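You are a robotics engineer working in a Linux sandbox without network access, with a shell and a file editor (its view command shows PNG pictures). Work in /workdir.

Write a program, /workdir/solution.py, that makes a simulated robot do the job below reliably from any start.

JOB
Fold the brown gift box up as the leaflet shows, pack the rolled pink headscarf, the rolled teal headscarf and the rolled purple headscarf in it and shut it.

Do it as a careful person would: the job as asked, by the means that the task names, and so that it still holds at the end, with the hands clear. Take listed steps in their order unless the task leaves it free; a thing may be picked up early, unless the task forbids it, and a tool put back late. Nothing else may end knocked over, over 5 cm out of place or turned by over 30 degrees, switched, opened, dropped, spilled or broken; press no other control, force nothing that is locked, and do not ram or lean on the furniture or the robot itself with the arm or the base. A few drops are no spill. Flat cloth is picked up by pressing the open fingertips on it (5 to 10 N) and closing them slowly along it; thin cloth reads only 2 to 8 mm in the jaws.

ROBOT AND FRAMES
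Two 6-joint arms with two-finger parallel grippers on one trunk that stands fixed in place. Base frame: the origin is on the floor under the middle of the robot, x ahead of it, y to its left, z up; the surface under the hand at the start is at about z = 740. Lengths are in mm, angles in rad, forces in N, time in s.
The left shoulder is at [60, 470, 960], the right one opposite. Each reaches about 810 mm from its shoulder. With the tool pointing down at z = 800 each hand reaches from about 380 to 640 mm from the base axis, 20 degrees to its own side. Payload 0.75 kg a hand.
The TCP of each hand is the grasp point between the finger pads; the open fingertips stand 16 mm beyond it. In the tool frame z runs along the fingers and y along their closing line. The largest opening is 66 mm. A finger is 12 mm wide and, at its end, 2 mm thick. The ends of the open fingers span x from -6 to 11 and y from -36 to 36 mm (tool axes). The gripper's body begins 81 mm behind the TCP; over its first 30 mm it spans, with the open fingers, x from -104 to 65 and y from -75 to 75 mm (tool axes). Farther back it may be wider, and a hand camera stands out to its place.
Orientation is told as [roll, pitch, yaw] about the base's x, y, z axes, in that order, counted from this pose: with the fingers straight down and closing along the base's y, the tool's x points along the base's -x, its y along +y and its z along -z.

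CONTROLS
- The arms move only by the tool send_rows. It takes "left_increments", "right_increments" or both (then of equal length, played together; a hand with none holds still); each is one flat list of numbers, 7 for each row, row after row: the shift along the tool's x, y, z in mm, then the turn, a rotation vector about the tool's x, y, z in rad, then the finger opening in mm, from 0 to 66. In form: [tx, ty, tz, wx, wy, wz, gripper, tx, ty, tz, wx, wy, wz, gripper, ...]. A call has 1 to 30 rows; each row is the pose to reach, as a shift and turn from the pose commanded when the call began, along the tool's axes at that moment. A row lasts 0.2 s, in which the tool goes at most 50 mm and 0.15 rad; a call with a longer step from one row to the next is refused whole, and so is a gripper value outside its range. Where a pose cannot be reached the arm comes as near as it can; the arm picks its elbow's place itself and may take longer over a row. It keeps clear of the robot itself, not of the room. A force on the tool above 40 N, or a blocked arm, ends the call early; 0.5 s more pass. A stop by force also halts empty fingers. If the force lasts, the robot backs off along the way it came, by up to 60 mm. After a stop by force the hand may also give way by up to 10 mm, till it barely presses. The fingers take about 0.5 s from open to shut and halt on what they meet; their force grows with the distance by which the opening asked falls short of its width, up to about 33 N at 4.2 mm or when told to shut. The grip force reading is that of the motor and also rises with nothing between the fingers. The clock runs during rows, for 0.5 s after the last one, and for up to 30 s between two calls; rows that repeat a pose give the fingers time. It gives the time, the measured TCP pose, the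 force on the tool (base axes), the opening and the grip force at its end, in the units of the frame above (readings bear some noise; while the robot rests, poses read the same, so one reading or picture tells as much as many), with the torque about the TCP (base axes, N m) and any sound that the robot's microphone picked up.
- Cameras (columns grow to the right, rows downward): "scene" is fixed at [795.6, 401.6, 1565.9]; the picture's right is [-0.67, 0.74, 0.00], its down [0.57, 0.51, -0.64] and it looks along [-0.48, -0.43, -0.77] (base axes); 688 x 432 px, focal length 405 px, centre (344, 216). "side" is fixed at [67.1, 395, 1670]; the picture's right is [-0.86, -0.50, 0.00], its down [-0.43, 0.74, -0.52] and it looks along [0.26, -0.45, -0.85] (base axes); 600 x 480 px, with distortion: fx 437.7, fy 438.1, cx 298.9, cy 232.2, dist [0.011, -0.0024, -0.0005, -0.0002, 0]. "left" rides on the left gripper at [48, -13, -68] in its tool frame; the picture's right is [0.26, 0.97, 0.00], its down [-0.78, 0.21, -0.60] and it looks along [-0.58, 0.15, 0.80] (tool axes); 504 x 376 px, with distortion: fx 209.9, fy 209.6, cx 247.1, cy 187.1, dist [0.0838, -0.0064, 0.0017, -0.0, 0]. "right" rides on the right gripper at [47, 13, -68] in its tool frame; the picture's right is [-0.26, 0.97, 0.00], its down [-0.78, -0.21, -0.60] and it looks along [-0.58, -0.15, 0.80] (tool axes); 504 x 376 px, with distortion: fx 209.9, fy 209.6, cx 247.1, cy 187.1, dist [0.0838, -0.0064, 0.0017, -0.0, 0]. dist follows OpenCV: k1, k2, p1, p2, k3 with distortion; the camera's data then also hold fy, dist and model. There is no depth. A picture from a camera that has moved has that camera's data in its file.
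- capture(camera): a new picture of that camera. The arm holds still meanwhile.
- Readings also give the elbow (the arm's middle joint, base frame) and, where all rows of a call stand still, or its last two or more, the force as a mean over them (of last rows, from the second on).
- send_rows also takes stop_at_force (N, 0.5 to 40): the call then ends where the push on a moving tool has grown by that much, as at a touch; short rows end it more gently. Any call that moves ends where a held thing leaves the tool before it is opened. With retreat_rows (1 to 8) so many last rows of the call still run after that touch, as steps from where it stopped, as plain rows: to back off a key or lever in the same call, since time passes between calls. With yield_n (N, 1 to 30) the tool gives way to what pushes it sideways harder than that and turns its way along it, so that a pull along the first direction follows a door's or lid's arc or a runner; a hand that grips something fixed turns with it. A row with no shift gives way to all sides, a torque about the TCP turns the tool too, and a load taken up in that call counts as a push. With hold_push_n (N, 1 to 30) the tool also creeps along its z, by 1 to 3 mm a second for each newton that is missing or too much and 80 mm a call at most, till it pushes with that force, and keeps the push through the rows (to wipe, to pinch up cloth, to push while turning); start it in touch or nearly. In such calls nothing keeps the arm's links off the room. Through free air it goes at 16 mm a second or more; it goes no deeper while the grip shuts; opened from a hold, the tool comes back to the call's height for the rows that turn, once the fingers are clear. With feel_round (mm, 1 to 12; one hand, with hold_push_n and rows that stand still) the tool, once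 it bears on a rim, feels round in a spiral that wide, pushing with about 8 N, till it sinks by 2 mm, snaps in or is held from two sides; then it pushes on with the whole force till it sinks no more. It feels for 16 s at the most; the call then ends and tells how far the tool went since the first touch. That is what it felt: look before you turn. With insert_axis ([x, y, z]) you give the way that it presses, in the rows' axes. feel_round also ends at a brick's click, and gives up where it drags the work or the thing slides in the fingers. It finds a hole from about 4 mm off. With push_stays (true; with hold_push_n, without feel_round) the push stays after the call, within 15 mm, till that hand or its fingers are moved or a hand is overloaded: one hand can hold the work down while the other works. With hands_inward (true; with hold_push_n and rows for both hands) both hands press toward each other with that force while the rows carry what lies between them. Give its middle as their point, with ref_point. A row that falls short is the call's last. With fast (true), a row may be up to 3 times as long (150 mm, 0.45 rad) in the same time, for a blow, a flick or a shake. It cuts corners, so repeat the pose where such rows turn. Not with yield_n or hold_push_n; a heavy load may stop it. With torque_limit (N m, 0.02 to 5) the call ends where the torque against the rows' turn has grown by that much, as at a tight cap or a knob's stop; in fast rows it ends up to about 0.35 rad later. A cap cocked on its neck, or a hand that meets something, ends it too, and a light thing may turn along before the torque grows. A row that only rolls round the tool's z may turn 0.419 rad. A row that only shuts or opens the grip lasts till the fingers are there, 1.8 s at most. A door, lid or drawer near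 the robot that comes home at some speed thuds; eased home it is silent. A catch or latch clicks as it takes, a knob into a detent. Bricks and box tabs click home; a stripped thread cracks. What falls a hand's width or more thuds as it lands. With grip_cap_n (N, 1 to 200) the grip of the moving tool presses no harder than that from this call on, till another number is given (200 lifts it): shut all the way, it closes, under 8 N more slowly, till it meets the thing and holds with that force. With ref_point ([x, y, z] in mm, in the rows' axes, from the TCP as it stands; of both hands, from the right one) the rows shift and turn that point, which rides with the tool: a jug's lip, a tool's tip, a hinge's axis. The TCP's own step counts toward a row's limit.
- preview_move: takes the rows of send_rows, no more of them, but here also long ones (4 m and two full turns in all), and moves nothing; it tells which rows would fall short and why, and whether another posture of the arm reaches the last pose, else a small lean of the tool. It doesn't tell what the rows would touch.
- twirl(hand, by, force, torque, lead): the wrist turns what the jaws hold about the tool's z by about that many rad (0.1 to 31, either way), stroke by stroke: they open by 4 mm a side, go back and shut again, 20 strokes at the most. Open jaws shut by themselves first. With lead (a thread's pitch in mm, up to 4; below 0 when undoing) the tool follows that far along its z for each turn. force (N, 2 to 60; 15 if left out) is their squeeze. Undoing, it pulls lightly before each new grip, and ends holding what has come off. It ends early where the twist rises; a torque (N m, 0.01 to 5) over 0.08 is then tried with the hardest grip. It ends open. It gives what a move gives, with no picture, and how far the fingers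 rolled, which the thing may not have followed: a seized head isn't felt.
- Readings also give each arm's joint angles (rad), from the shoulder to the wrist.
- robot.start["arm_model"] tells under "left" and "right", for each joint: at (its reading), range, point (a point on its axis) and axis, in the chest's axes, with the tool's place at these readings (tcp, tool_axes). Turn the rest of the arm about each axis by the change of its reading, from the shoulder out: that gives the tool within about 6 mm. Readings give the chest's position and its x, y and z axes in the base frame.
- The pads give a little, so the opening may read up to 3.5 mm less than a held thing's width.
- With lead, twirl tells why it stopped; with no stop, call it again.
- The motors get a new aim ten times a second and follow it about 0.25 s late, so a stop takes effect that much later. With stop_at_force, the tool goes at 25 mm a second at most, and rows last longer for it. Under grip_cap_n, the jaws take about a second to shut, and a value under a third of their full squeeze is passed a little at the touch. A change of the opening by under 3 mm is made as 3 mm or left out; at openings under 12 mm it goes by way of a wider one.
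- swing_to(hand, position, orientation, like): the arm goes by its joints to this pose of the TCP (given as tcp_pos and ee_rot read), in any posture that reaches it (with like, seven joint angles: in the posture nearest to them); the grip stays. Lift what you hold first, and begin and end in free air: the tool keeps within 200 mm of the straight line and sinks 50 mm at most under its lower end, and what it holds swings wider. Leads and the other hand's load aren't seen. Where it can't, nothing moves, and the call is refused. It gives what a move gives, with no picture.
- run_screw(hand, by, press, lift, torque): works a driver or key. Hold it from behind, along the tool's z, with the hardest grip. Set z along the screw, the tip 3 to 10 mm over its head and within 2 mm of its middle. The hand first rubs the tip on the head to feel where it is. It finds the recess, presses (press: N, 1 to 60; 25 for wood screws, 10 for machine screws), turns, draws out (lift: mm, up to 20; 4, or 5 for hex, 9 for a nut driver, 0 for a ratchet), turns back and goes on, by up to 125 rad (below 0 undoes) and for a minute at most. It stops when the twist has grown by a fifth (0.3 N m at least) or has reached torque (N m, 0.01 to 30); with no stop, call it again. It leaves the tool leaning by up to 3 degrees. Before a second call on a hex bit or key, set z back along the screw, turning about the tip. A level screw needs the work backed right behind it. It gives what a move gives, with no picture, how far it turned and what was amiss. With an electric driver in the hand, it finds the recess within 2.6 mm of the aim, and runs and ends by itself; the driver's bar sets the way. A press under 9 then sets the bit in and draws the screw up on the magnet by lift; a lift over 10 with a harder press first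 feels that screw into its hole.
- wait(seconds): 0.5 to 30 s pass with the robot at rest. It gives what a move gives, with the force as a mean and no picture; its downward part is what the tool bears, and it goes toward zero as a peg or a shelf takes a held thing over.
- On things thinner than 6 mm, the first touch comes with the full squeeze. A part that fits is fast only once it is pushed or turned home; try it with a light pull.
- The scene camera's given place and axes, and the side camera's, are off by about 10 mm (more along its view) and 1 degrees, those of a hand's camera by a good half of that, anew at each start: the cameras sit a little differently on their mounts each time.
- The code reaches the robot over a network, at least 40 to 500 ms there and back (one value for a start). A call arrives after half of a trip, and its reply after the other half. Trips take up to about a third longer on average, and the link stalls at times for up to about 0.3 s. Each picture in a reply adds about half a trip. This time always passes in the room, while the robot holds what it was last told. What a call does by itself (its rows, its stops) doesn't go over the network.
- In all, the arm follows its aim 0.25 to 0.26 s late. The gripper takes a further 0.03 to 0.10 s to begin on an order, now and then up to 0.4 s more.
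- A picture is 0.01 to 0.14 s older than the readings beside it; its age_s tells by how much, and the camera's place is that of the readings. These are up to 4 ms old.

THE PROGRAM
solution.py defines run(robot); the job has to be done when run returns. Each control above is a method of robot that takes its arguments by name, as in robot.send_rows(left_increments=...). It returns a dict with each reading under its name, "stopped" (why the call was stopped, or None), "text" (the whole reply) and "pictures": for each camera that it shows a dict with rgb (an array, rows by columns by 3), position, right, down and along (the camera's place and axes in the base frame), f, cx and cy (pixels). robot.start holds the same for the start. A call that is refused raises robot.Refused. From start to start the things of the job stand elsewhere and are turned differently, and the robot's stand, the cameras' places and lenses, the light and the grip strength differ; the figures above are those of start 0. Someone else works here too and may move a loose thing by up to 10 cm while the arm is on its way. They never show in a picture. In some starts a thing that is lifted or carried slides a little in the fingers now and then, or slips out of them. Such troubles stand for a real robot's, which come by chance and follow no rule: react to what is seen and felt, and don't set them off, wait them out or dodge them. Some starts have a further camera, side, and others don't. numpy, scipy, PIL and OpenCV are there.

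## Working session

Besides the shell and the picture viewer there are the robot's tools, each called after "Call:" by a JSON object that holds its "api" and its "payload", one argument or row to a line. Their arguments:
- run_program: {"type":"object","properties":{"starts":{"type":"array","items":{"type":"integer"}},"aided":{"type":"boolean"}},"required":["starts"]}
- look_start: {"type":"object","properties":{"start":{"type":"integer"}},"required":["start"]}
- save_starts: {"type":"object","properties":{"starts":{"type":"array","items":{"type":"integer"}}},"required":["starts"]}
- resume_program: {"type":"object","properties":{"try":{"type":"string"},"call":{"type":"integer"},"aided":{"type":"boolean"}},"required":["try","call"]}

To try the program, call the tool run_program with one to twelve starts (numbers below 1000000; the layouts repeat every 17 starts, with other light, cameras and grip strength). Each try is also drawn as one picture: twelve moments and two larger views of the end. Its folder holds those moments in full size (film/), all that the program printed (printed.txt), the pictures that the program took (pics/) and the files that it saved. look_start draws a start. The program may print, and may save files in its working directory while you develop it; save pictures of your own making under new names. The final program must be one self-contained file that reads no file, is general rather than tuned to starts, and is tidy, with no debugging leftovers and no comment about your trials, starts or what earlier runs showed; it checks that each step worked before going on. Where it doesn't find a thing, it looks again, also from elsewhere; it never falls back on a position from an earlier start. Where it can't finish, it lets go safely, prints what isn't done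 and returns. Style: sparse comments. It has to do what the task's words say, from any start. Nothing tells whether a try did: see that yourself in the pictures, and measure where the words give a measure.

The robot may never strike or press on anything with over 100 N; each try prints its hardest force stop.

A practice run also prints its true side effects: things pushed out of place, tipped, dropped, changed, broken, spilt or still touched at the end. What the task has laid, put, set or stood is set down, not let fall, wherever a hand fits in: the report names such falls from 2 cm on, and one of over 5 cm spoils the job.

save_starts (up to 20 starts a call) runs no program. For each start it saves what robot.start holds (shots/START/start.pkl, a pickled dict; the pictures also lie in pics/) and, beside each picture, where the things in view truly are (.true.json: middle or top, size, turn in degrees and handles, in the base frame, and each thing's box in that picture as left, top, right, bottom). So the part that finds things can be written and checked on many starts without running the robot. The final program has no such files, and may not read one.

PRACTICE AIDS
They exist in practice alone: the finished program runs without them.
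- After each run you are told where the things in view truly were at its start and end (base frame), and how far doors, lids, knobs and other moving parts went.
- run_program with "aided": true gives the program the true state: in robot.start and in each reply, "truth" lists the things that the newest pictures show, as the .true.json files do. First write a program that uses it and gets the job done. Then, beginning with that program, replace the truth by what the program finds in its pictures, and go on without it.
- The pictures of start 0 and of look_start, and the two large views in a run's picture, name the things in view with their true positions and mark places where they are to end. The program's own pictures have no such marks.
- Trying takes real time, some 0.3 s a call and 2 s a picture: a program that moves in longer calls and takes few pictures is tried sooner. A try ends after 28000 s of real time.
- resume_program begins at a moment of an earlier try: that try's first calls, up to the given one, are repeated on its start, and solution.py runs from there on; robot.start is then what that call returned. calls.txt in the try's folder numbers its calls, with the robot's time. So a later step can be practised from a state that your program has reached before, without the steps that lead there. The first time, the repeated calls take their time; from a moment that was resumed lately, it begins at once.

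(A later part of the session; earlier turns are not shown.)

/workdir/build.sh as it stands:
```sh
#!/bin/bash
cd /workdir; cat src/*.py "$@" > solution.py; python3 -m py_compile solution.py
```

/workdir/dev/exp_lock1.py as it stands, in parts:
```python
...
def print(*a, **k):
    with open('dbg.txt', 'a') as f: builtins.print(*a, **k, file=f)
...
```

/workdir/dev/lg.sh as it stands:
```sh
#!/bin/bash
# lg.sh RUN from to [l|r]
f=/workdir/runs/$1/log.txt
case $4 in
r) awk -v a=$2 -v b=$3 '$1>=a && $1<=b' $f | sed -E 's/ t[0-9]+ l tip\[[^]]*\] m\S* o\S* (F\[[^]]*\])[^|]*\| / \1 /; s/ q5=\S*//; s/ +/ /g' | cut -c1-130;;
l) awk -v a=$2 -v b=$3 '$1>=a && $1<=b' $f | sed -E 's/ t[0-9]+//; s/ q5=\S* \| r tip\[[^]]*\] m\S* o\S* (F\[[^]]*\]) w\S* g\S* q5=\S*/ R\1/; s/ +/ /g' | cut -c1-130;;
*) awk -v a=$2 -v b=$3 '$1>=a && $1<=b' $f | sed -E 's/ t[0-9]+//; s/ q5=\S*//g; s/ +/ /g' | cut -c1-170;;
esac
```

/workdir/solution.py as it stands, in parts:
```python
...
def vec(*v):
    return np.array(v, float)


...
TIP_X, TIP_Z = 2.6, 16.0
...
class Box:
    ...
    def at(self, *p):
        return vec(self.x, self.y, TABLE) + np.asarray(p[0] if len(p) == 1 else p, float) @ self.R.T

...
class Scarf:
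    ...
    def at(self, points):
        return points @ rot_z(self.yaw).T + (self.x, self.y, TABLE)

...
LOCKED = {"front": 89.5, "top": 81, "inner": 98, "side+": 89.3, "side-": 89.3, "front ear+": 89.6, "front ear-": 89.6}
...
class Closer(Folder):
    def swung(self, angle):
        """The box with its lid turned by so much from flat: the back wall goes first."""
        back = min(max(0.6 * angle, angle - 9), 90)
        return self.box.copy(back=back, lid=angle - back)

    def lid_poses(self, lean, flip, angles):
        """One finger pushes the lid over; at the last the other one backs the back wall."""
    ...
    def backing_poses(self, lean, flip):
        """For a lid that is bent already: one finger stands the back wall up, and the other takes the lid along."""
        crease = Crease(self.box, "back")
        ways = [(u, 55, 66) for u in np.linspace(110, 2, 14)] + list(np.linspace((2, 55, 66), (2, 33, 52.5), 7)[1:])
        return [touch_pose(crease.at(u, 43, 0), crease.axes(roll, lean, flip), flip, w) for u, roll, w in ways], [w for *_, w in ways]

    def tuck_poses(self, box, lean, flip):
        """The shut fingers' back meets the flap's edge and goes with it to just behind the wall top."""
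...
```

```bash
cd /workdir; sed -n 1,348p src/60_fold.py
```

```text
# ---------------------------------------------------------------- folding

SHOVE = 13.0


class Crease:
    """A crease whose inner panel lies on the table, seen in section: u outward from it, z up from the table."""

    def __init__(self, box, name):
        _, point, out, outline = PANELS[name]
        outline = PANELS[{"top": "inner", "back": "lid"}.get(name, name)][3]
        self.out, self.along = box.way(*out, 0), box.way(out[1], -out[0], 0)
        reach = (np.array(outline) - point) @ out
        self.width = reach.max()
        rim = np.array(outline)[reach > self.width - 0.1] @ (out[1], -out[0])
        self.middle = box.at(*point, 0) + self.along * (rim.max() + rim.min()) / 2
        self.half = (rim.max() - rim.min()) / 2

    def at(self, u, z, spot):
        return self.middle + self.out * u + UP * z + self.along * spot

    def on_panel(self, angle, r, off=0.0):
        """A point r from the crease and off behind the panel's outer face."""
        c, s = np.cos(rad(angle)), np.sin(rad(angle))
        return r * c + (CARD / 2 + off) * s, CARD / 2 + r * s - (CARD / 2 + off) * c

    def axes(self, roll, lean, flip):
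        """Jaws across the crease; the wrist lies outward by roll and along the crease by lean."""
        back = np.cos(rad(lean)) * (np.cos(rad(roll)) * UP + np.sin(rad(roll)) * self.out) + np.sin(rad(lean)) * self.along
        across = np.cos(rad(roll)) * self.out - np.sin(rad(roll)) * UP
        return aim(-back, cross(across * flip, -back))


def sprung(angle):
    """Where a crease comes to rest after it was bent so far."""
    return 0.56 * angle - 2


class Folder(Looker):
    def expect(self, holder, **angles):
        shift, holder.anchor = holder.drift(), holder.tip()
        self.box = Box(self.box.x + shift[0], self.box.y + shift[1], self.box.yaw, self.box.angles | angles)

    def standing(self, but=(), box=None):
        """Points on the scarves and on the card that is off the table."""
        points = (box or self.box).points([n for n in PANELS if n not in but])
        return np.vstack([points[points[:, 2] > TABLE + 9]] + [s.points() for s in self.scarves.values() if s])

    def poke(self, hand, name, top, spot, lean, flip, width):
        """The outer finger's pad slides along the table into a flat panel's edge and takes it up by friction."""
        crease = Crease(self.box, name)
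        R = crease.axes(np.degrees(4.5 / width), lean, flip)
        pose = lambda u, z: touch_pose(crease.at(u, z, spot), R, flip, width)
        force = lambda u, z: crease.out * u + UP * z
        rim, angles, holder = crease.width, np.r_[0:20:1.5, 20:top + 1:4], self.other(hand)
        self.go(hand, pose(rim + 7, 25), width)
        self.slide(hand, pose(rim + 6, 4), step=8)
        self.settle(hand, within=1.5)
        self.follow(hand, [pose(rim + u, 0.3) for u in (6, 6, 6, 3, 0, 0, 0, 0)],
                    push=[force(u, z) for u, z in ((0, -2), (0, -4), (0, -4), (-2, -4), (-4, -4), (-7, -4), (1 - SHOVE, -3), (-SHOVE, -3))])
        lack = UP * np.clip(21 - holder.force[2], 0, 7)
        holder.holding = holder.holding - lack
        self.follow(hand, [pose(*crease.on_panel(a, rim, -0.5)) for a in angles],
                    push=[force(*rot_z(rad(a))[:2, :2] @ (-SHOVE, 1 + min(a, 15) * 16 / rim)) for a in angles])
        self.debug("poked", hand, crease)
        holder.holding = holder.holding + lack
        self.unload(hand)
        u, z = crease.on_panel(top, rim)
        self.follow(hand, [pose(u + 6, z + 8)] * 2 + [pose(rim + 10, z + 8)], push=np.zeros(3))

    @staticmethod
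    def sweep_poses(crease, spot, lean, flip, width, roll, end, rest, top, count):
        """The outer finger comes down beside the raised edge, takes it up and goes on round the crease."""
        edge = lambda angle: vec(*crease.on_panel(angle, crease.width))
        under = np.clip(edge(rest)[1] - 4.5, 2, 10)
        face = under * vec(np.tan(rad(roll + 5)), 1)
        tips = [(edge(rest) - face + (11, 30), 0), (edge(rest) - face + (9, 0), 0)]
        for angle in np.linspace(rest, top, count):
            t = np.clip((angle - 40) / 45, 0, 1)
            tip = (1 - t) * (edge(angle) - face - (4, 0)) + t * vec(*crease.on_panel(angle, crease.width - 10))
            tips.append((tip, np.clip((angle - 50) / 70, 0, 1)))
        widths = [width + t * (28 - width) for _, t in tips]
        return [touch_pose(crease.at(*tip, spot), crease.axes(roll + t * (end - roll), lean, flip), flip, w)
                for (tip, t), w in zip(tips, widths)], widths

    def rest(self, name):
        return self.box.angles[name] + self.box.angles.get({"top": "inner", "back": "lid"}.get(name), 0)

    def plan_sweep(self, name, top):
        crease, options = Crease(self.box, name), []
        for hand, flip, lean, spot, (width, roll), end in product(
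                self.hands, (1, -1), (0, 15, -15, 28, -28, 38, -38), (0, 0.6, -0.6), ((40, 20), (66, 20), (66, 12), (66, 6)), (12, 40)):
            how = spot * min(crease.half, 50), lean, flip, width, roll, end
            poses, widths = self.sweep_poses(crease, *how, self.rest(name), top, 4)
            poses = [touch_pose(crease.at(crease.width, 0, how[0]), crease.axes(5, lean, flip), flip, width)] + poses
            options.append(Move(hand, poses, [width] + widths, abs(lean) / 6 + 2 * abs(spot) - roll / 6, how))
        works = self.rate(options, self.standing(family(name)))
        swept = np.vstack([self.standing(box=self.box.copy(**{name: a})) for a in (90, min(top, 160))])
        if name == "top":
            spots = [(abs(x) / 15 + (y + 102) / 4, (x, y)) for x in (-20, -10, 0, 10, 20) for y in (-95, -102)]
        elif PANELS[name][0] == "base":
            spots = [(abs(y) / 25, (x, y)) for x in (-25, 25) for y in (-45, -20, 20, 45)]
        else:
            spots = [((200 - y) / 25 if name == "flap" else abs(y - 190) / 25, (x, y)) for x in (-45, 0, 45) for y in (150, 180, 220)]
        holds = self.holds(spots, swept, width=14 if name == "top" else 36)
        shove = -SHOVE * crease.out
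        return self.pair([m.lean_on(shove, 0) for m in works], [m.lean_on(-shove * BRACE - 24 * UP, -1) for m in holds])

    def sweep(self, name, top):
        score, work, hold = self.plan_sweep(name, top)
        hand = work.hand
        self.hold(hold, 24)
        self.debug(f"sweep {name} {hand.name} {np.round(work.how)} {score:.0f}", hold.hand)
        if self.rest(name) < 8.5:
            self.poke(hand, name, 44, *work.how[:4])
            self.expect(hold.hand, **{name: 18})
            self.locate(name)
            if self.rest(name) < 8.5:
                raise Failed(f"the {name} stayed flat")
        crease = Crease(self.box, name)
        poses, widths = self.sweep_poses(crease, *work.how, self.rest(name), top, int(top / 9))
        self.go(hand, poses[0], widths[0])
        self.slide(hand, poses[1], step=8)
        self.settle(hand, within=1.5)
        self.follow(hand, between(poses[1], poses[2], 5))
        self.drive(hand, poses[3:], widths[3:], chunk=3, limit=26)
        self.debug("top", hand, crease)
        self.unload(hand)
        back = poses[:1:-1]
        self.follow(hand, back[:len(back) * 2 // 3])
        self.expect(hold.hand, **{name: sprung(top)})
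        self.lift(hand, 45)
        self.lift(hold.hand, 25)

    def forks(self, name, spots, avoid):
        """Holds with the jaws astride a wall and the inner tip on the base: leaning out, then leaning in."""
        crease, options = Crease(self.box, name), []
        top = crease.on_panel(self.box.angles[name], crease.width)[0] - CARD / 2
        for hand, flip, lean, (cost, spot) in product(self.hands, (1, -1), (12, -12, 22, -22, 32, -32, 42, -42), spots):
            poses = [touch_pose(crease.at(u, z, spot - np.tan(rad(lean)) * (CARD - z) * 0.5), crease.axes(roll, lean, flip))
                     for u, z, roll in ((top, 80, 3), (top, 38, 3), (0, CARD, -4), (0, CARD, 3))]
            options.append(Move(hand, poses, [44, 44, 5, 5], cost + abs(lean) / 12))
        return self.rate(options, avoid, shy=11)

    def fork(self, move, name):
        hand, crease = move.hand, Crease(self.box, name)
        self.make_room(move)
        self.go(hand, move.poses[0], 44)
        self.confirm(hand)
        down = between(*move.poses[:2], 12) + between(move.poses[1], raised(move.poses[3], 6), 6)
        self.follow(hand, down, np.interp(np.arange(len(down)), [0, len(down) - 5, len(down) - 1], [44, 44, 16]))
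        self.follow(hand, [raised(move.poses[3], 5)] * 3 + [raised(move.poses[3], 1)], 5)
        hand.holding = self.press(hand, -UP * 20)
        hand.anchor = hand.tip() - crease.out * ((hand.tip() - crease.middle) @ crease.out)
        self.expect(hand)

    def unfork(self, move):
        hand = move.hand
        self.unload(hand)
        self.follow(hand, [hand.pose(), raised(hand.pose(), 6)], push=np.zeros(3))
        self.follow(hand, [raised(hand.pose(), 2)] * 2 + between(hand.pose(), move.poses[1], 8)[1:] + move.poses[:1], 44)

    def ear_poses(self, name, R, angles):
        side, (_, y), (_, out), outline = PANELS[name]
        touches = []
        for angle in angles:
            box = self.box.copy(**{name: angle, side: 87})
            F, t = box.frames()[name]
            touches.append(backed(touch_pose(F @ vec(np.sign(outline[0][0]) * 126, y + out * 34, 0) + t, R), box, name))
        return zip(*touches)

    def plan_ear(self, name, top):
        options, side, first = [], PANELS[name][0], self.box.angles[name] - 22
        for hand, lean, way, yaw in product(self.hands, (0, 15, 28, 42), (-45, -20, 0, 20, 45), range(0, 360, 90)):
            if lean or not way:
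                back = rot_z(hand.side * rad(90 - way))[:, 0]
                R = aim(-UP * np.cos(rad(lean)) - back * np.sin(rad(lean)), rot_z(rad(yaw) + self.box.yaw)[:, 0])
                poses, depths = self.ear_poses(name, R, np.linspace(first, top, 4))
                options.append(Move(hand, [raised(poses[0], 30), *poses], 0, max(depths) / 4 + lean / 20, R))
        avoid = self.standing([side, name])
        works = self.rate(options, avoid)
        away = np.sign(Crease(self.box, side).along @ self.box.way(0, -PANELS[name][1][1], 0))
        return self.pair(works, self.forks(side, [(0, 5 * away), (2, 20 * away), (2, -10 * away)], avoid))

    def ear(self, name, top):
        score, work, hold = self.plan_ear(name, top)
        self.fork(hold, PANELS[name][0])
        hand, (poses, _) = work.hand, self.ear_poses(name, work.how, np.linspace(self.box.angles[name] - 22, top, 17))
        self.debug(f"ear {name} {hand.name} {score:.0f}", hold.hand)
        self.go(hand, raised(poses[0], 30), 0)
        self.slide(hand, poses[0], step=10)
        self.settle(hand, within=2)
        self.follow(hand, poses[:4])
        if self.drive(hand, poses[4:10], chunk=3, limit=14):
            hold.hand.goal = hold.hand.solve(*hold.poses[2], 10)
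            self.drive(hand, poses[10:], chunk=3, limit=14)
        self.debug(f"top {work.how[:, 2]} {work.cost:.1f}", hand)
        reached = np.argmin([np.linalg.norm(p - hand.pose()[0]) for p, _ in poses])
        self.unload(hand)
        self.follow(hand, poses[reached::-1][:10])
        self.expect(hold.hand, **{name: sprung(top * (reached - 2) / 14) - 4})
        self.lift(hand, 40)
        self.unfork(hold)

    def raise_poses(self, spot, lean, flip, count):
        """The outer finger slides in under the front wall and stands it up."""
        crease, rest = Crease(self.box, "front"), self.box.angles["front"]
        start = vec(*crease.on_panel(rest, 38, 4))
        start[1] = max(start[1], 4)
        tips = [start + (50, 42), start + (12, 0), start] + [crease.on_panel(a, 37) for a in np.linspace(rest + 5, 89, count)]
        rolls = [48] * 3 + list(np.linspace(48, 60, count))
        return [touch_pose(crease.at(*tip, spot), crease.axes(roll, lean, flip), flip, 66) for tip, roll in zip(tips, rolls)]

    def roll_poses(self, spot, lean, flip, angles):
        """With the outer finger on the front wall, the inner one takes the inner wall over and down."""
        crease, poses, widths = Crease(self.box, "front"), [], []
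        for rolled in angles:
            F, t = self.box.copy(front=89, top=min(rolled, 90), inner=max(rolled - 90, 0)).frames()["inner"]
            point = F @ vec(0, -126.3 - 33, 0) + t - crease.middle
            tip = vec(point @ crease.out, point[2])
            u, z = crease.on_panel(89, 36) - tip
            roll = np.clip(np.degrees(np.arctan2(-z, u)), -8, 60)
            widths.append(u / np.cos(rad(roll)) + 0.06 * (roll < -7) * (50 - tip[1]))
            poses.append(touch_pose(crease.at(*tip, spot), crease.axes(roll, lean, flip), -flip, widths[-1]))
        return poses, widths

    def pry(self, hand, spot, lean, flip):
        """The outer fingertip wedges the front wall up at the creased wall top."""
        crease = Crease(self.box, "front")
        pose = lambda u, z: touch_pose(crease.at(u, z, spot), crease.axes(45, lean, flip), flip, 66)
        force = lambda u, z: crease.out * u + UP * z
        self.go(hand, pose(98, 46), 66)
        self.slide(hand, pose(56, 5), step=10)
        self.settle(hand, within=1.5)
        self.follow(hand, [pose(u, 1.5) for u in (56, 56, 53, 50, 50, 50)], push=[force(u, -2) for u in (0, 0, -2, -5, -9, -10)])
        angles = np.linspace(0, 45, 9)
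        arc = [pose(*crease.on_panel(a, 50, -1.5)) for a in angles]
        self.follow(hand, arc, push=[force(*rot_z(rad(a))[:2, :2] @ (-10, min(7, a / 2))) for a in angles])
        self.debug("pried", hand, crease)
        self.unload(hand)
        self.follow(hand, [arc[5], pose(52, 20), pose(60, 20)], push=np.zeros(3))

    def plan_roll(self):
        options = []
        for flip, lean, spot in product((1, -1), (0, 12, -12), (0, 20, -20)):
            poses, widths = self.roll_poses(spot, lean, flip, (42, 60, 100, 140, 180))
            poses = self.raise_poses(spot, lean, flip, 2) + poses + [self.lock_pose(spot, lean, flip, -26, 5, -14, 35)]
            options.append(Move(self.right, poses, [66] * 5 + widths + [35], abs(lean) / 6 + abs(spot) / 10, (spot, lean, flip)))
        standing = self.standing(family("front"))
        holds = self.holds([((45 - y) / 15, (0, y)) for y in (25, 45)], standing, [self.left])
        return self.pair(self.rate(options, standing), holds)

    def roll(self):
        """Stands the front wall up, and rolls the inner wall over the ears until its tabs click."""
        score, work, hold = self.plan_roll()
        hand = work.hand
        self.hold(hold, 24)
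        if self.box.angles["front"] < 78:
            self.clicks = 0
        if self.box.angles["front"] < 15:
            self.pry(hand, *work.how)
            self.expect(hold.hand, front=27)
            self.locate("front")
            if self.box.angles["front"] < 15:
                raise Failed("the front wall stayed flat")
        poses = self.raise_poses(*work.how, 9)
        self.go(hand, poses[0], 66)
        self.slide(hand, poses[1], step=8)
        self.settle(hand, within=1.5)
        self.slide(hand, poses[2], step=5)
        self.debug(f"roll {np.round(work.how)} {score:.0f}", hand)
        self.drive(hand, poses[3:])
        if not self.drive(hand, *self.roll_poses(*work.how, range(42, 79, 6)), limit=18):
            raise Failed("the fingers caught on the inner wall's edge")
        self.drive(hand, *self.roll_poses(*work.how, (84, 90)), limit=22)
        # Easing off lets the ears spring out from under the inner wall.
        angles = 80, 70, 60, 70, 78, 86, 92, 98, 105, 112, 120, 128, 136, 143, 150
        for _ in range(3):
            if self.drive(hand, *self.roll_poses(*work.how, angles), limit=27):
                break
            hand.load = np.zeros(6)
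            self.debug("jam", hand)
        else:
            raise Failed("the inner wall jammed")
        self.debug("rolled", hand, Crease(self.box, "front"))
        self.lock(hand, *work.how)
        self.expect(hold.hand, **LOCKED)
        self.lift(hand, 70)
        self.lift(hold.hand, 25)

    def lock_pose(self, spot, lean, flip, u, z, roll, width):
        crease = Crease(self.box, "front")
        return touch_pose(crease.at(u, z, spot), crease.axes(roll, lean, flip), -flip, width)

    def lock(self, hand, spot, lean, flip):
        """Squeezes the inner wall against the front wall and presses its tabs into the slots."""
        drift = self.other(hand).drift()
        pose = lambda *how: self.lock_pose(spot, lean, flip, *how)
        moved = lambda *how: [(p + drift, R) for p, R in [pose(*how)] * 4]
        for u, z, roll, width, grip in ((-23, 17, -10, 28, 27), (-25, 11, -12, 32, 30), (-26, 5, -14, 35, 32)):
            self.drive(hand, [pose(u, z, roll, width)] * 2, grip)
        hand.load = np.zeros(6)
        self.follow(hand, moved(-22, 5, -14, 31), 0, push=np.zeros(3), slack=30)
        self.debug("squeezed", hand, Crease(self.box, "front"))
        for roll, down in ((-8, 0), (-8, 12), (-14, 18), (-17, 20)):
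            if self.clicks < 2:
                self.follow(hand, moved(-8, 5, roll, 10), push=-UP * down, slack=30)
                self.debug(f"down {down} {self.clicks}", hand, Crease(self.box, "front"))
        if self.clicks < 2:
            self.seat(hand, spot, lean, flip)
        self.unload(hand)
        self.follow(hand, [hand.pose()] * 3, push=np.zeros(3), slack=60)
        self.follow(hand, [raised(hand.pose(), by) for by in (1, 3, 6, 8, 10)], (20, 24, 30, 36, 40), push=np.zeros(3), slack=60)

    def plan_seat(self, hand, spot, lean, flip):
        pinches = [Move(hand, [self.lock_pose(s, lean, flip, -8, 15, -6, 10)], 13, abs(s - spot) / 80) for s in range(-60, 61, 20)]
        presses = []
        for x, tilt, way, turned in product((-78, -55, 55, 78), (15, 28, 40), (-70, -50, -30, -10), (1, -1)):
            R = aim(slanted(rad(way), rad(tilt)), rot_z(rad(way))[:, 1] * turned)
            pose = touch_pose(self.box.at(x, -65.5, 53), R)
            presses.append(Move(self.other(hand), [raised(pose, by) for by in (20, 0, 45)], 0, tilt / 25 - way / 40))
        standing = self.standing(family("front"))
        return self.pair([m.lean_on(-30 * UP, 1) for m in self.rate(presses, standing, shy=11)],
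                         [m.lean_on(-12 * UP, -1) for m in self.rate(pinches, standing)])

    def seat(self, hand, spot, lean, flip):
        """For stiff tabs: one hand pinches the double wall off its middle, and the other bears on its top."""
        other = self.other(hand)
        self.expect(other, **LOCKED)
        score, press, pinch = self.plan_seat(hand, spot, lean, flip)
        here = self.lock_pose(spot, lean, flip, -8, 10, -6, 10)
        self.follow(hand, [here] * 3, push=np.zeros(3), slack=30)
        self.follow(hand, [here] * 3 + between(here, pinch.poses[0], 8), 14)
        self.settle(hand, within=3)
        self.follow(hand, pinch.poses * 4, 0)
        hand.holding, hand.anchor = self.press(hand, -UP * 12), hand.tip()
        self.debug(f"pinched {score:.0f}", hand, Crease(self.box, "front"))
        self.lift(other, 60)
        self.hold(press, 18)
        self.debug(f"bearing {self.clicks} {(other.tip() - self.box.at(0, 0, 0)) @ self.box.R}", other)
        for down in (26, 32):
            if self.clicks < 2:
                self.press(other, -UP * down)
                self.debug(f"bearing {self.clicks} {(other.tip() - self.box.at(0, 0, 0)) @ self.box.R}", other)
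        self.lift(other, 30)
        self.park(other)
```

```bash
cd /workdir; head -2 runs/060_start52/dbg.txt | cut -c1-200; dev/lg.sh 060_start52 994 1008 r; head -2 runs/060_start44/dbg.txt | cut -c1-200; dev/lg.sh 060_start44 1127 1138 r;  dev/lg.sh 060_start44 1127 1138 l; head -2 runs/060_start47/dbg.txt | cut -c1-200; dev/lg.sh 060_start47 1160 1172 r; sed -n 1,164p src/10_kin.py | grep -n "def drift" -A6
```

```text
  67 calib [ 1.3  0.5  1.1  1.1  0.8  0.7  0.6  0.7  0.3  2.2 17.6  0.5  1.6  0.6] [429.0, -18.0] 26.0  {}
gauge [ 0.3 -3.4 -0.3] pi [-0.8 -0.1  0.2] te [ 0.5 -1.3 -4.3] pu [-4.7  1.7  0.8] leaf [658.4 -21. ] -15
994 F[0.4 1.4 1.8] r tip[ 388.9 -184.4 832. ] m3.1 o4 F[-1.1 0.1 -0.3] w0.0 g25 
995 F[0.7 1.7 2.4] r tip[ 386.9 -179.5 832.1] m2.5 o2 F[ 0.4 -0.7 -1. ] w0.0 g25 
996 F[-0.5 2.2 2.3] r tip[ 387.5 -185. 831.8] m3.1 o3 F[-1.4 0. -0.1] w0.0 g25 
997 F[1.4 1.3 3. ] r tip[ 388.3 -160.2 818. ] m26.0 o6 F[-2.6 -3.7 0.2] w0.0 g26 
998 F[2.1 2. 2.5] r tip[ 388.3 -154.1 807.1] m13.3 o7 F[-3. -3.9 0.9] w0.0 g26 
999 F[2.5 1. 2.8] r tip[ 389.5 -145.1 798.6] m12.0 o8 F[-2.8 -4.6 1.8] w0.0 g25 
1000 F[1.1 2.8 3.5] r tip[ 388.8 -141.8 796.5] m3.4 o9 F[-0.5 -4. 1.5] w0.0 g25 
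1002 F[-3.4 4.9 4.7] r tip[ 387.7 -142.7 795.7] m3.0 o8 F[-1.6 -3.5 0.3] w0.0 g25 
1003 F[-3.5 6.6 9.6] r tip[ 387.3 -143.5 793.8] m4.1 o8 F[-0.1 -4.5 -1.8] w0.0 g26 
1004 F[-2.8 3.7 10.3] r tip[ 386.8 -143.9 793.2] m4.6 o8 F[-1.4 -3.6 -3.1] w0.0 g26 
1005 F[-3.7 7.9 16.2] r tip[ 387.2 -143.7 793.5] m4.3 o8 F[-0.8 -3.9 0. ] w0.0 g25 
1006 F[-3.6 8.9 19.1] r tip[ 387.2 -143.7 793.5] m4.3 o8 F[-1.1 -4.7 -0.3] w0.0 g26 
1007 F[-7.1 10. 22.4] r tip[ 387.2 -143.7 793.5] m4.3 o8 F[-1. -4.8 -0.7] w0.0 g25 
  67 calib [0.6 0.5 0.4 0.5 1.1 0.6 0.4 0.5 0.9 0.7 0.4 0.8 0.4 0.9] [331.0, 49.0] 14.0  {}
gauge [ 0.5 -0.7  0.3] pi [ 0.5  2.1 17.9] te [-2.2 -0.6  2.2] pu [-2.7 -2.6  2.6] leaf [597.1 231.7] -5
1128 F[-0.2 3.7 3.3] r tip[ 394.7 -171. 823.2] m182.3 o3 F[0.7 0.2 1.5] w0.0 g25 
1129 F[-2. 5.4 5.7] r tip[ 393.2 -146.5 808.3] m29.0 o13 F[-2.7 -3.1 0.8] w0.0 g26 
1130 F[0.4 4.8 3.2] r tip[ 393.3 -139. 799.1] m13.9 o14 F[-3. -3.8 0.9] w0.0 g25 
1131 F[0.5 4.4 4.3] r tip[ 394. -130.7 794.5] m8.9 o16 F[-2.6 -4.4 1. ] w0.0 g25 
1132 F[-0.9 7. 8.2] r tip[ 393.7 -128.6 795. ] m3.3 o25 F[ 2.8 -3. -3.2] w0.0 g25 
1134 F[-3.9 7.1 6. ] r tip[ 394.1 -127.5 796.1] m2.0 o23 F[ 2.9 -2.7 -3.2] w0.0 g25 
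1135 F[-4.6 7. 11.3] r tip[ 393.5 -126.9 796. ] m1.2 o23 F[ 2.3 -2.8 -4. ] w0.0 g25 
1136 F[0.8 3.5 6.8] r tip[ 393.5 -127. 796.5] m1.3 o23 F[ 1.8 -3. -3.6] w0.0 g26 
1137 F[-1.2 4.8 9.5] r tip[ 393.6 -127.3 796.4] m1.6 o23 F[ 1.4 -3.9 0.5] w0.0 g25 
1128 l tip[397.4 -11.3 796.3] m1.8 o11 F[-0.2 3.7 3.3] w52.2 g0 RF[0.7 0.2 1.5] 
1129 l tip[398.2 -12.1 796.5] m1.9 o10 F[-2. 5.4 5.7] w52.2 g0 RF[-2.7 -3.1 0.8] 
1130 l tip[396.6 -13.4 797. ] m1.4 o18 F[0.4 4.8 3.2] w52.1 g0 RF[-3. -3.8 0.9] 
1131 l tip[395.9 -14.3 797.4] m2.2 o19 F[0.5 4.4 4.3] w52.0 g0 RF[-2.6 -4.4 1. ] 
1132 l tip[395.9 -14.3 797.4] m2.2 o19 F[-0.9 7. 8.2] w52.0 g0 RF[ 2.8 -3. -3.2] 
1134 l tip[396.1 -14.3 796.9] m2.2 o7 F[-3.9 7.1 6. ] w55.0 g0 RF[ 2.9 -2.7 -3.2] 
1135 l tip[396.4 -15.6 796.6] m3.1 o5 F[-4.6 7. 11.3] w55.1 g0 RF[ 2.3 -2.8 -4. ] 
1136 l tip[396.5 -15.5 787.8] m4.1 o6 F[0.8 3.5 6.8] w58.3 g1 RF[ 1.8 -3. -3.6] 
1137 l tip[396.1 -15.1 784.5] m3.5 o5 F[-1.2 4.8 9.5] w58.4 g1 RF[ 1.4 -3.9 0.5] 
  67 calib [0.3 0.4 0.7 0.6 0.8 0.6 0.3 0.7 1.2 0.8 0.6 0.5 0.5 0.5] [267.0, -99.0] -49.0  {}
gauge [-2.6 -2.3 -0.9] pi [5.4 0.1 1.6] te [-2.3 -0.9  0.3] pu [-0.7  0.2  4.3] leaf [629.7 -54. ] 4
1160 F[-0.2 1.5 2.3] r tip[ 392.7 -171.5 825.8] m169.1 o4 F[-0.9 0.7 1.8] w0.0 g16 
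1161 F[0.2 3.8 2.2] r tip[ 388.8 -148.8 811.5] m27.0 o14 F[-4. -3.7 2. ] w0.0 g16 
1162 F[0.2 3.7 3.1] r tip[ 389.9 -140.7 800.4] m14.6 o16 F[-4.2 -4.1 1. ] w0.0 g17 
1163 F[1.2 4.8 3.1] r tip[ 389.9 -133.2 793.9] m9.8 o17 F[-2.7 -5.7 1.5] w0.0 g16 
1164 F[-1. 7.9 9.5] r tip[ 390. -131.5 794.3] m3.8 o26 F[-2.4 -6.4 -2.7] w0.0 g16 
1165 F[-2.2 8.3 9.1] r tip[ 390.1 -128.7 796.1] m4.4 o26 F[-1.9 -5.6 -2.6] w0.0 g16 
1166 F[-1.6 6.8 8.2] r tip[ 389.6 -126.2 797.2] m2.8 o22 F[ 0.5 -4.9 -2.6] w0.0 g16 
1168 F[-2.6 5.2 8.8] r tip[ 389.5 -125.8 797.3] m2.4 o21 F[ 1.6 -4.2 -2.9] w0.0 g17 
1169 F[-1.9 2.6 10. ] r tip[ 388.8 -124.5 797.5] m2.6 o20 F[ 0.4 -3.1 -1.5] w0.0 g16 
1170 F[-1.5 6. 13.9] r tip[ 387.7 -124.2 797.3] m2.4 o20 F[ 0.8 -4.8 -3.3] w0.0 g16 
1171 F[-2. 3.1 14. ] r tip[ 388.4 -125.9 797. ] m1.3 o22 F[ 0.2 -6.4 -2.3] w0.0 g17 
158:    def drift(self):
159-        """How far the box has dragged a hand that holds it down."""
160-        return np.zeros(3) if self.holding is None else (self.tip() - self.anchor) * (1, 1, 0)
161-
162-    def eye_pose(self, q=None):
163-        p, R = self.pose(q)
164-        return p + R @ self.eye, R @ self.eye_axes
```

```bash
cd /workdir; ./build.sh; cat dev/dry.py | head -60; cat > /tmp/g.py <<'E'
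import sys; sys.path.insert(0,'/workdir')
from solution import *
np.set_printoptions(precision=1,suppress=True)
j=object.__new__(Job); j.box=Box(390,-70,0,{**LOCKED,'back':36,'lid':2,'flap':45,'wing+':90,'wing-':90,'back ear+':83,'back ear-':83})
def tips(p,R,w):
    return [ (p+R@vec(TIP_X,s*w/2,TIP_Z)-j.box.at(0,0,0))[1:] for s in (1,-1)]
A=[130,135,140,144,148,151,154,157,161,165,168,172,176,180]
for a,(p,R),w in zip(A,*j.lid_poses(0,1,A)): print(a,round(w,1),*tips(p,R,w))
print()
for (p,R),w in list(zip(*j.backing_poses(0,1)))[-8:]: print(round(w,1),*tips(p,R,w))
for p,R in j.tuck_poses(j.swung(154),0,-1): print(*tips(p,R,0))
E
python3 /tmp/g.py; cp backup/final_067.py solution.py
```

```text
import sys; sys.path.insert(0,'/workdir/dev')
from data import *
import solution as S, multiprocessing as mp, traceback, io, contextlib
LEAF={0:(646,44,-12),1:(647,-26,-15),2:(707,15,18),3:(743,-24,-2),4:(680,14,13),5:(672,120,13),6:(553,94,4),7:(635,90,-19),8:(636,-150,-15),9:(500,-25,5),10:(590,218,-5),11:(535,60,11),12:(496,-16,-3),13:(629,-53,4),14:(536,-121,18),15:(670,-73,-3),16:(681,-60,-9)}
class Fake:
    class Refused(Exception): pass
    def __init__(s,d): s.start=d; s.r=dict(d,stopped=None,text='',truth=[]); s.n=0
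    def __getattr__(s,n):
        def f(**k): s.n+=1; return s.r
        return f
def note(self,reply):
    for h in self.hands: h.q=h.aimed+h.sag-BAND*h.way-h.load; h.width=max(h.grip,40*h.laden); h.force=np.zeros(3)
    return reply
Rig.note=note; Mover.press=lambda s,h,f: f; Mover.debug=lambda *a,**k: None; Rig.realign=lambda s: None
Hand.drift=lambda s: np.zeros(3)
of=Mover.follow
def follow(s,*a,**k):
    try: of(s,*a,**k)
    except Failed: print('[UNREACH',[f.name+str(f.lineno) for f in traceback.extract_stack()[-4:-1]],']',end=' '); raise
Mover.follow=follow
Looker.picture=lambda s,c: s
def locate(s,name):
    n=len(s.box_views(name))
    if s.box.angles['back']==50: s.box=s.box.copy(**s.seen)
    if n<2: print(f'[{name}: {n} views]',end=' ')
Looker.locate=locate; Looker.peek=lambda s,*n: None; Looker.confirm=lambda s,h: None; Packer.still_there=lambda *a: None; _lock=Folder.lock; Folder.lock=lambda s,*a: (_lock(s,*a),setattr(s,"locked",True))
def one(k):
    d,T,_=shot(k); job=Job(Fake(d)); b=T['brown gift box']; job.box=Box(*b['centre'][:2],rad(b['yaw'])); l=LEAF[k%17]; job.leaflet=Leaflet(l[0],l[1],rad(l[2]))
    job.scarves={n:Scarf(*T[f'rolled {n} headscarf']['centre'][:2],rad(T[f'rolled {n} headscarf']['yaw'])) for n in HUES}
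    job.table=(PLAN[...,0]>job.things()[:-1,0].min()-20)&(abs(PLAN[...,1])<600)
    S.find_scarf=lambda v,n: job.scarves[n] and Scarf(**vars(job.scarves[n]))
    out=io.StringIO(); t=time.time()
    od,oc=job.drag,job.carry
    job.drag=lambda tr,av:(print(f'>{tr[-1].x:.0f},{tr[-1].y:.0f},{tr[-1].yaw*57.3:.0f}',end=' '),od(tr,av))
    def carry(n,tg):
        s,a,b=job.plan_carry(n,tg); print(f'{n[:2]}{a.hand.name[0].upper()}{a.how[:2]}{s:.0f}@{b.how.x:.0f},{b.how.y:.0f}'.replace(' ',''),end=' '); oc(n,tg)
    job.carry=carry
    with contextlib.redirect_stdout(out):
        try:
            job.park(*job.hands)
            for st in job.steps():
                if st.plan:
                    a=st.act; st.act=lambda a=a,st=st:(print(f'{st.plan()[0]:.0f}',end=' '),a())
                job.work(st)
        except Exception as e: print('FAIL',st.title,e, '' if isinstance(e,Failed) else traceback.format_exc()[-700:])
    return f'{k:2}: {out.getvalue()} {job.robot.n}c {time.time()-t:.0f}s'
if __name__=='__main__':
    with mp.Pool() as P:
        for o in P.imap(one,[int(a) for a in sys.argv[1:]] or range(17)): print(o,flush=True)
130 66.0 [88.1 53.7] [36.3 94.5]
135 66.0 [88.7 48.5] [35.7 87.9]
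140 66.0 [90.1 43.7] [36.  81.5]
144 66.0 [88.2 41.5] [33.8 78.8]
148 64.1 [85.  40.4] [31.8 76.1]
151 58.3 [79.1 41.9] [30.4 74. ]
154 52.5 [73.2 43.2] [29.2 71.8]
157 53.8 [73.2 40.2] [28.1 69.5]
161 55.5 [73.3 36.2] [26.8 66.4]
165 57.2 [73.7 32.1] [25.7 63.3]
168 58.5 [74.1 29. ] [25.  60.8]
172 60.0 [74.7 24.9] [24.4 57.5]
176 61.4 [75.4 20.8] [23.9 54.2]
180 62.9 [76.4 16.6] [23.7 50.9]

66 [81.7 43.2] [43.8 97.2]
66 [73.4 43.2] [35.5 97.2]
63.8 [73.4 43.2] [33.5 92.9]
61.5 [73.4 43.2] [31.9 88.6]
59.2 [73.3 43.2] [30.7 84.3]
57.0 [73.3 43.1] [29.9 80. ]
54.8 [73.3 43.1] [29.4 75.8]
52.5 [73.3 43.1] [29.3 71.7]
[-107.5   81.5] [-107.5   81.5]
[-85.5  78.5] [-85.5  78.5]
[-83.8  73.9] [-83.8  73.9]
[-81.6  69.6] [-81.6  69.6]
[-78.8  65.6] [-78.8  65.6]
[-75.6  61.9] [-75.6  61.9]
[-72.   58.7] [-72.   58.7]
[-68.   56.1] [-68.   56.1]
[-63.7  56.1] [-63.7  56.1]
[-58.2  56.1] [-58.2  56.1]
```

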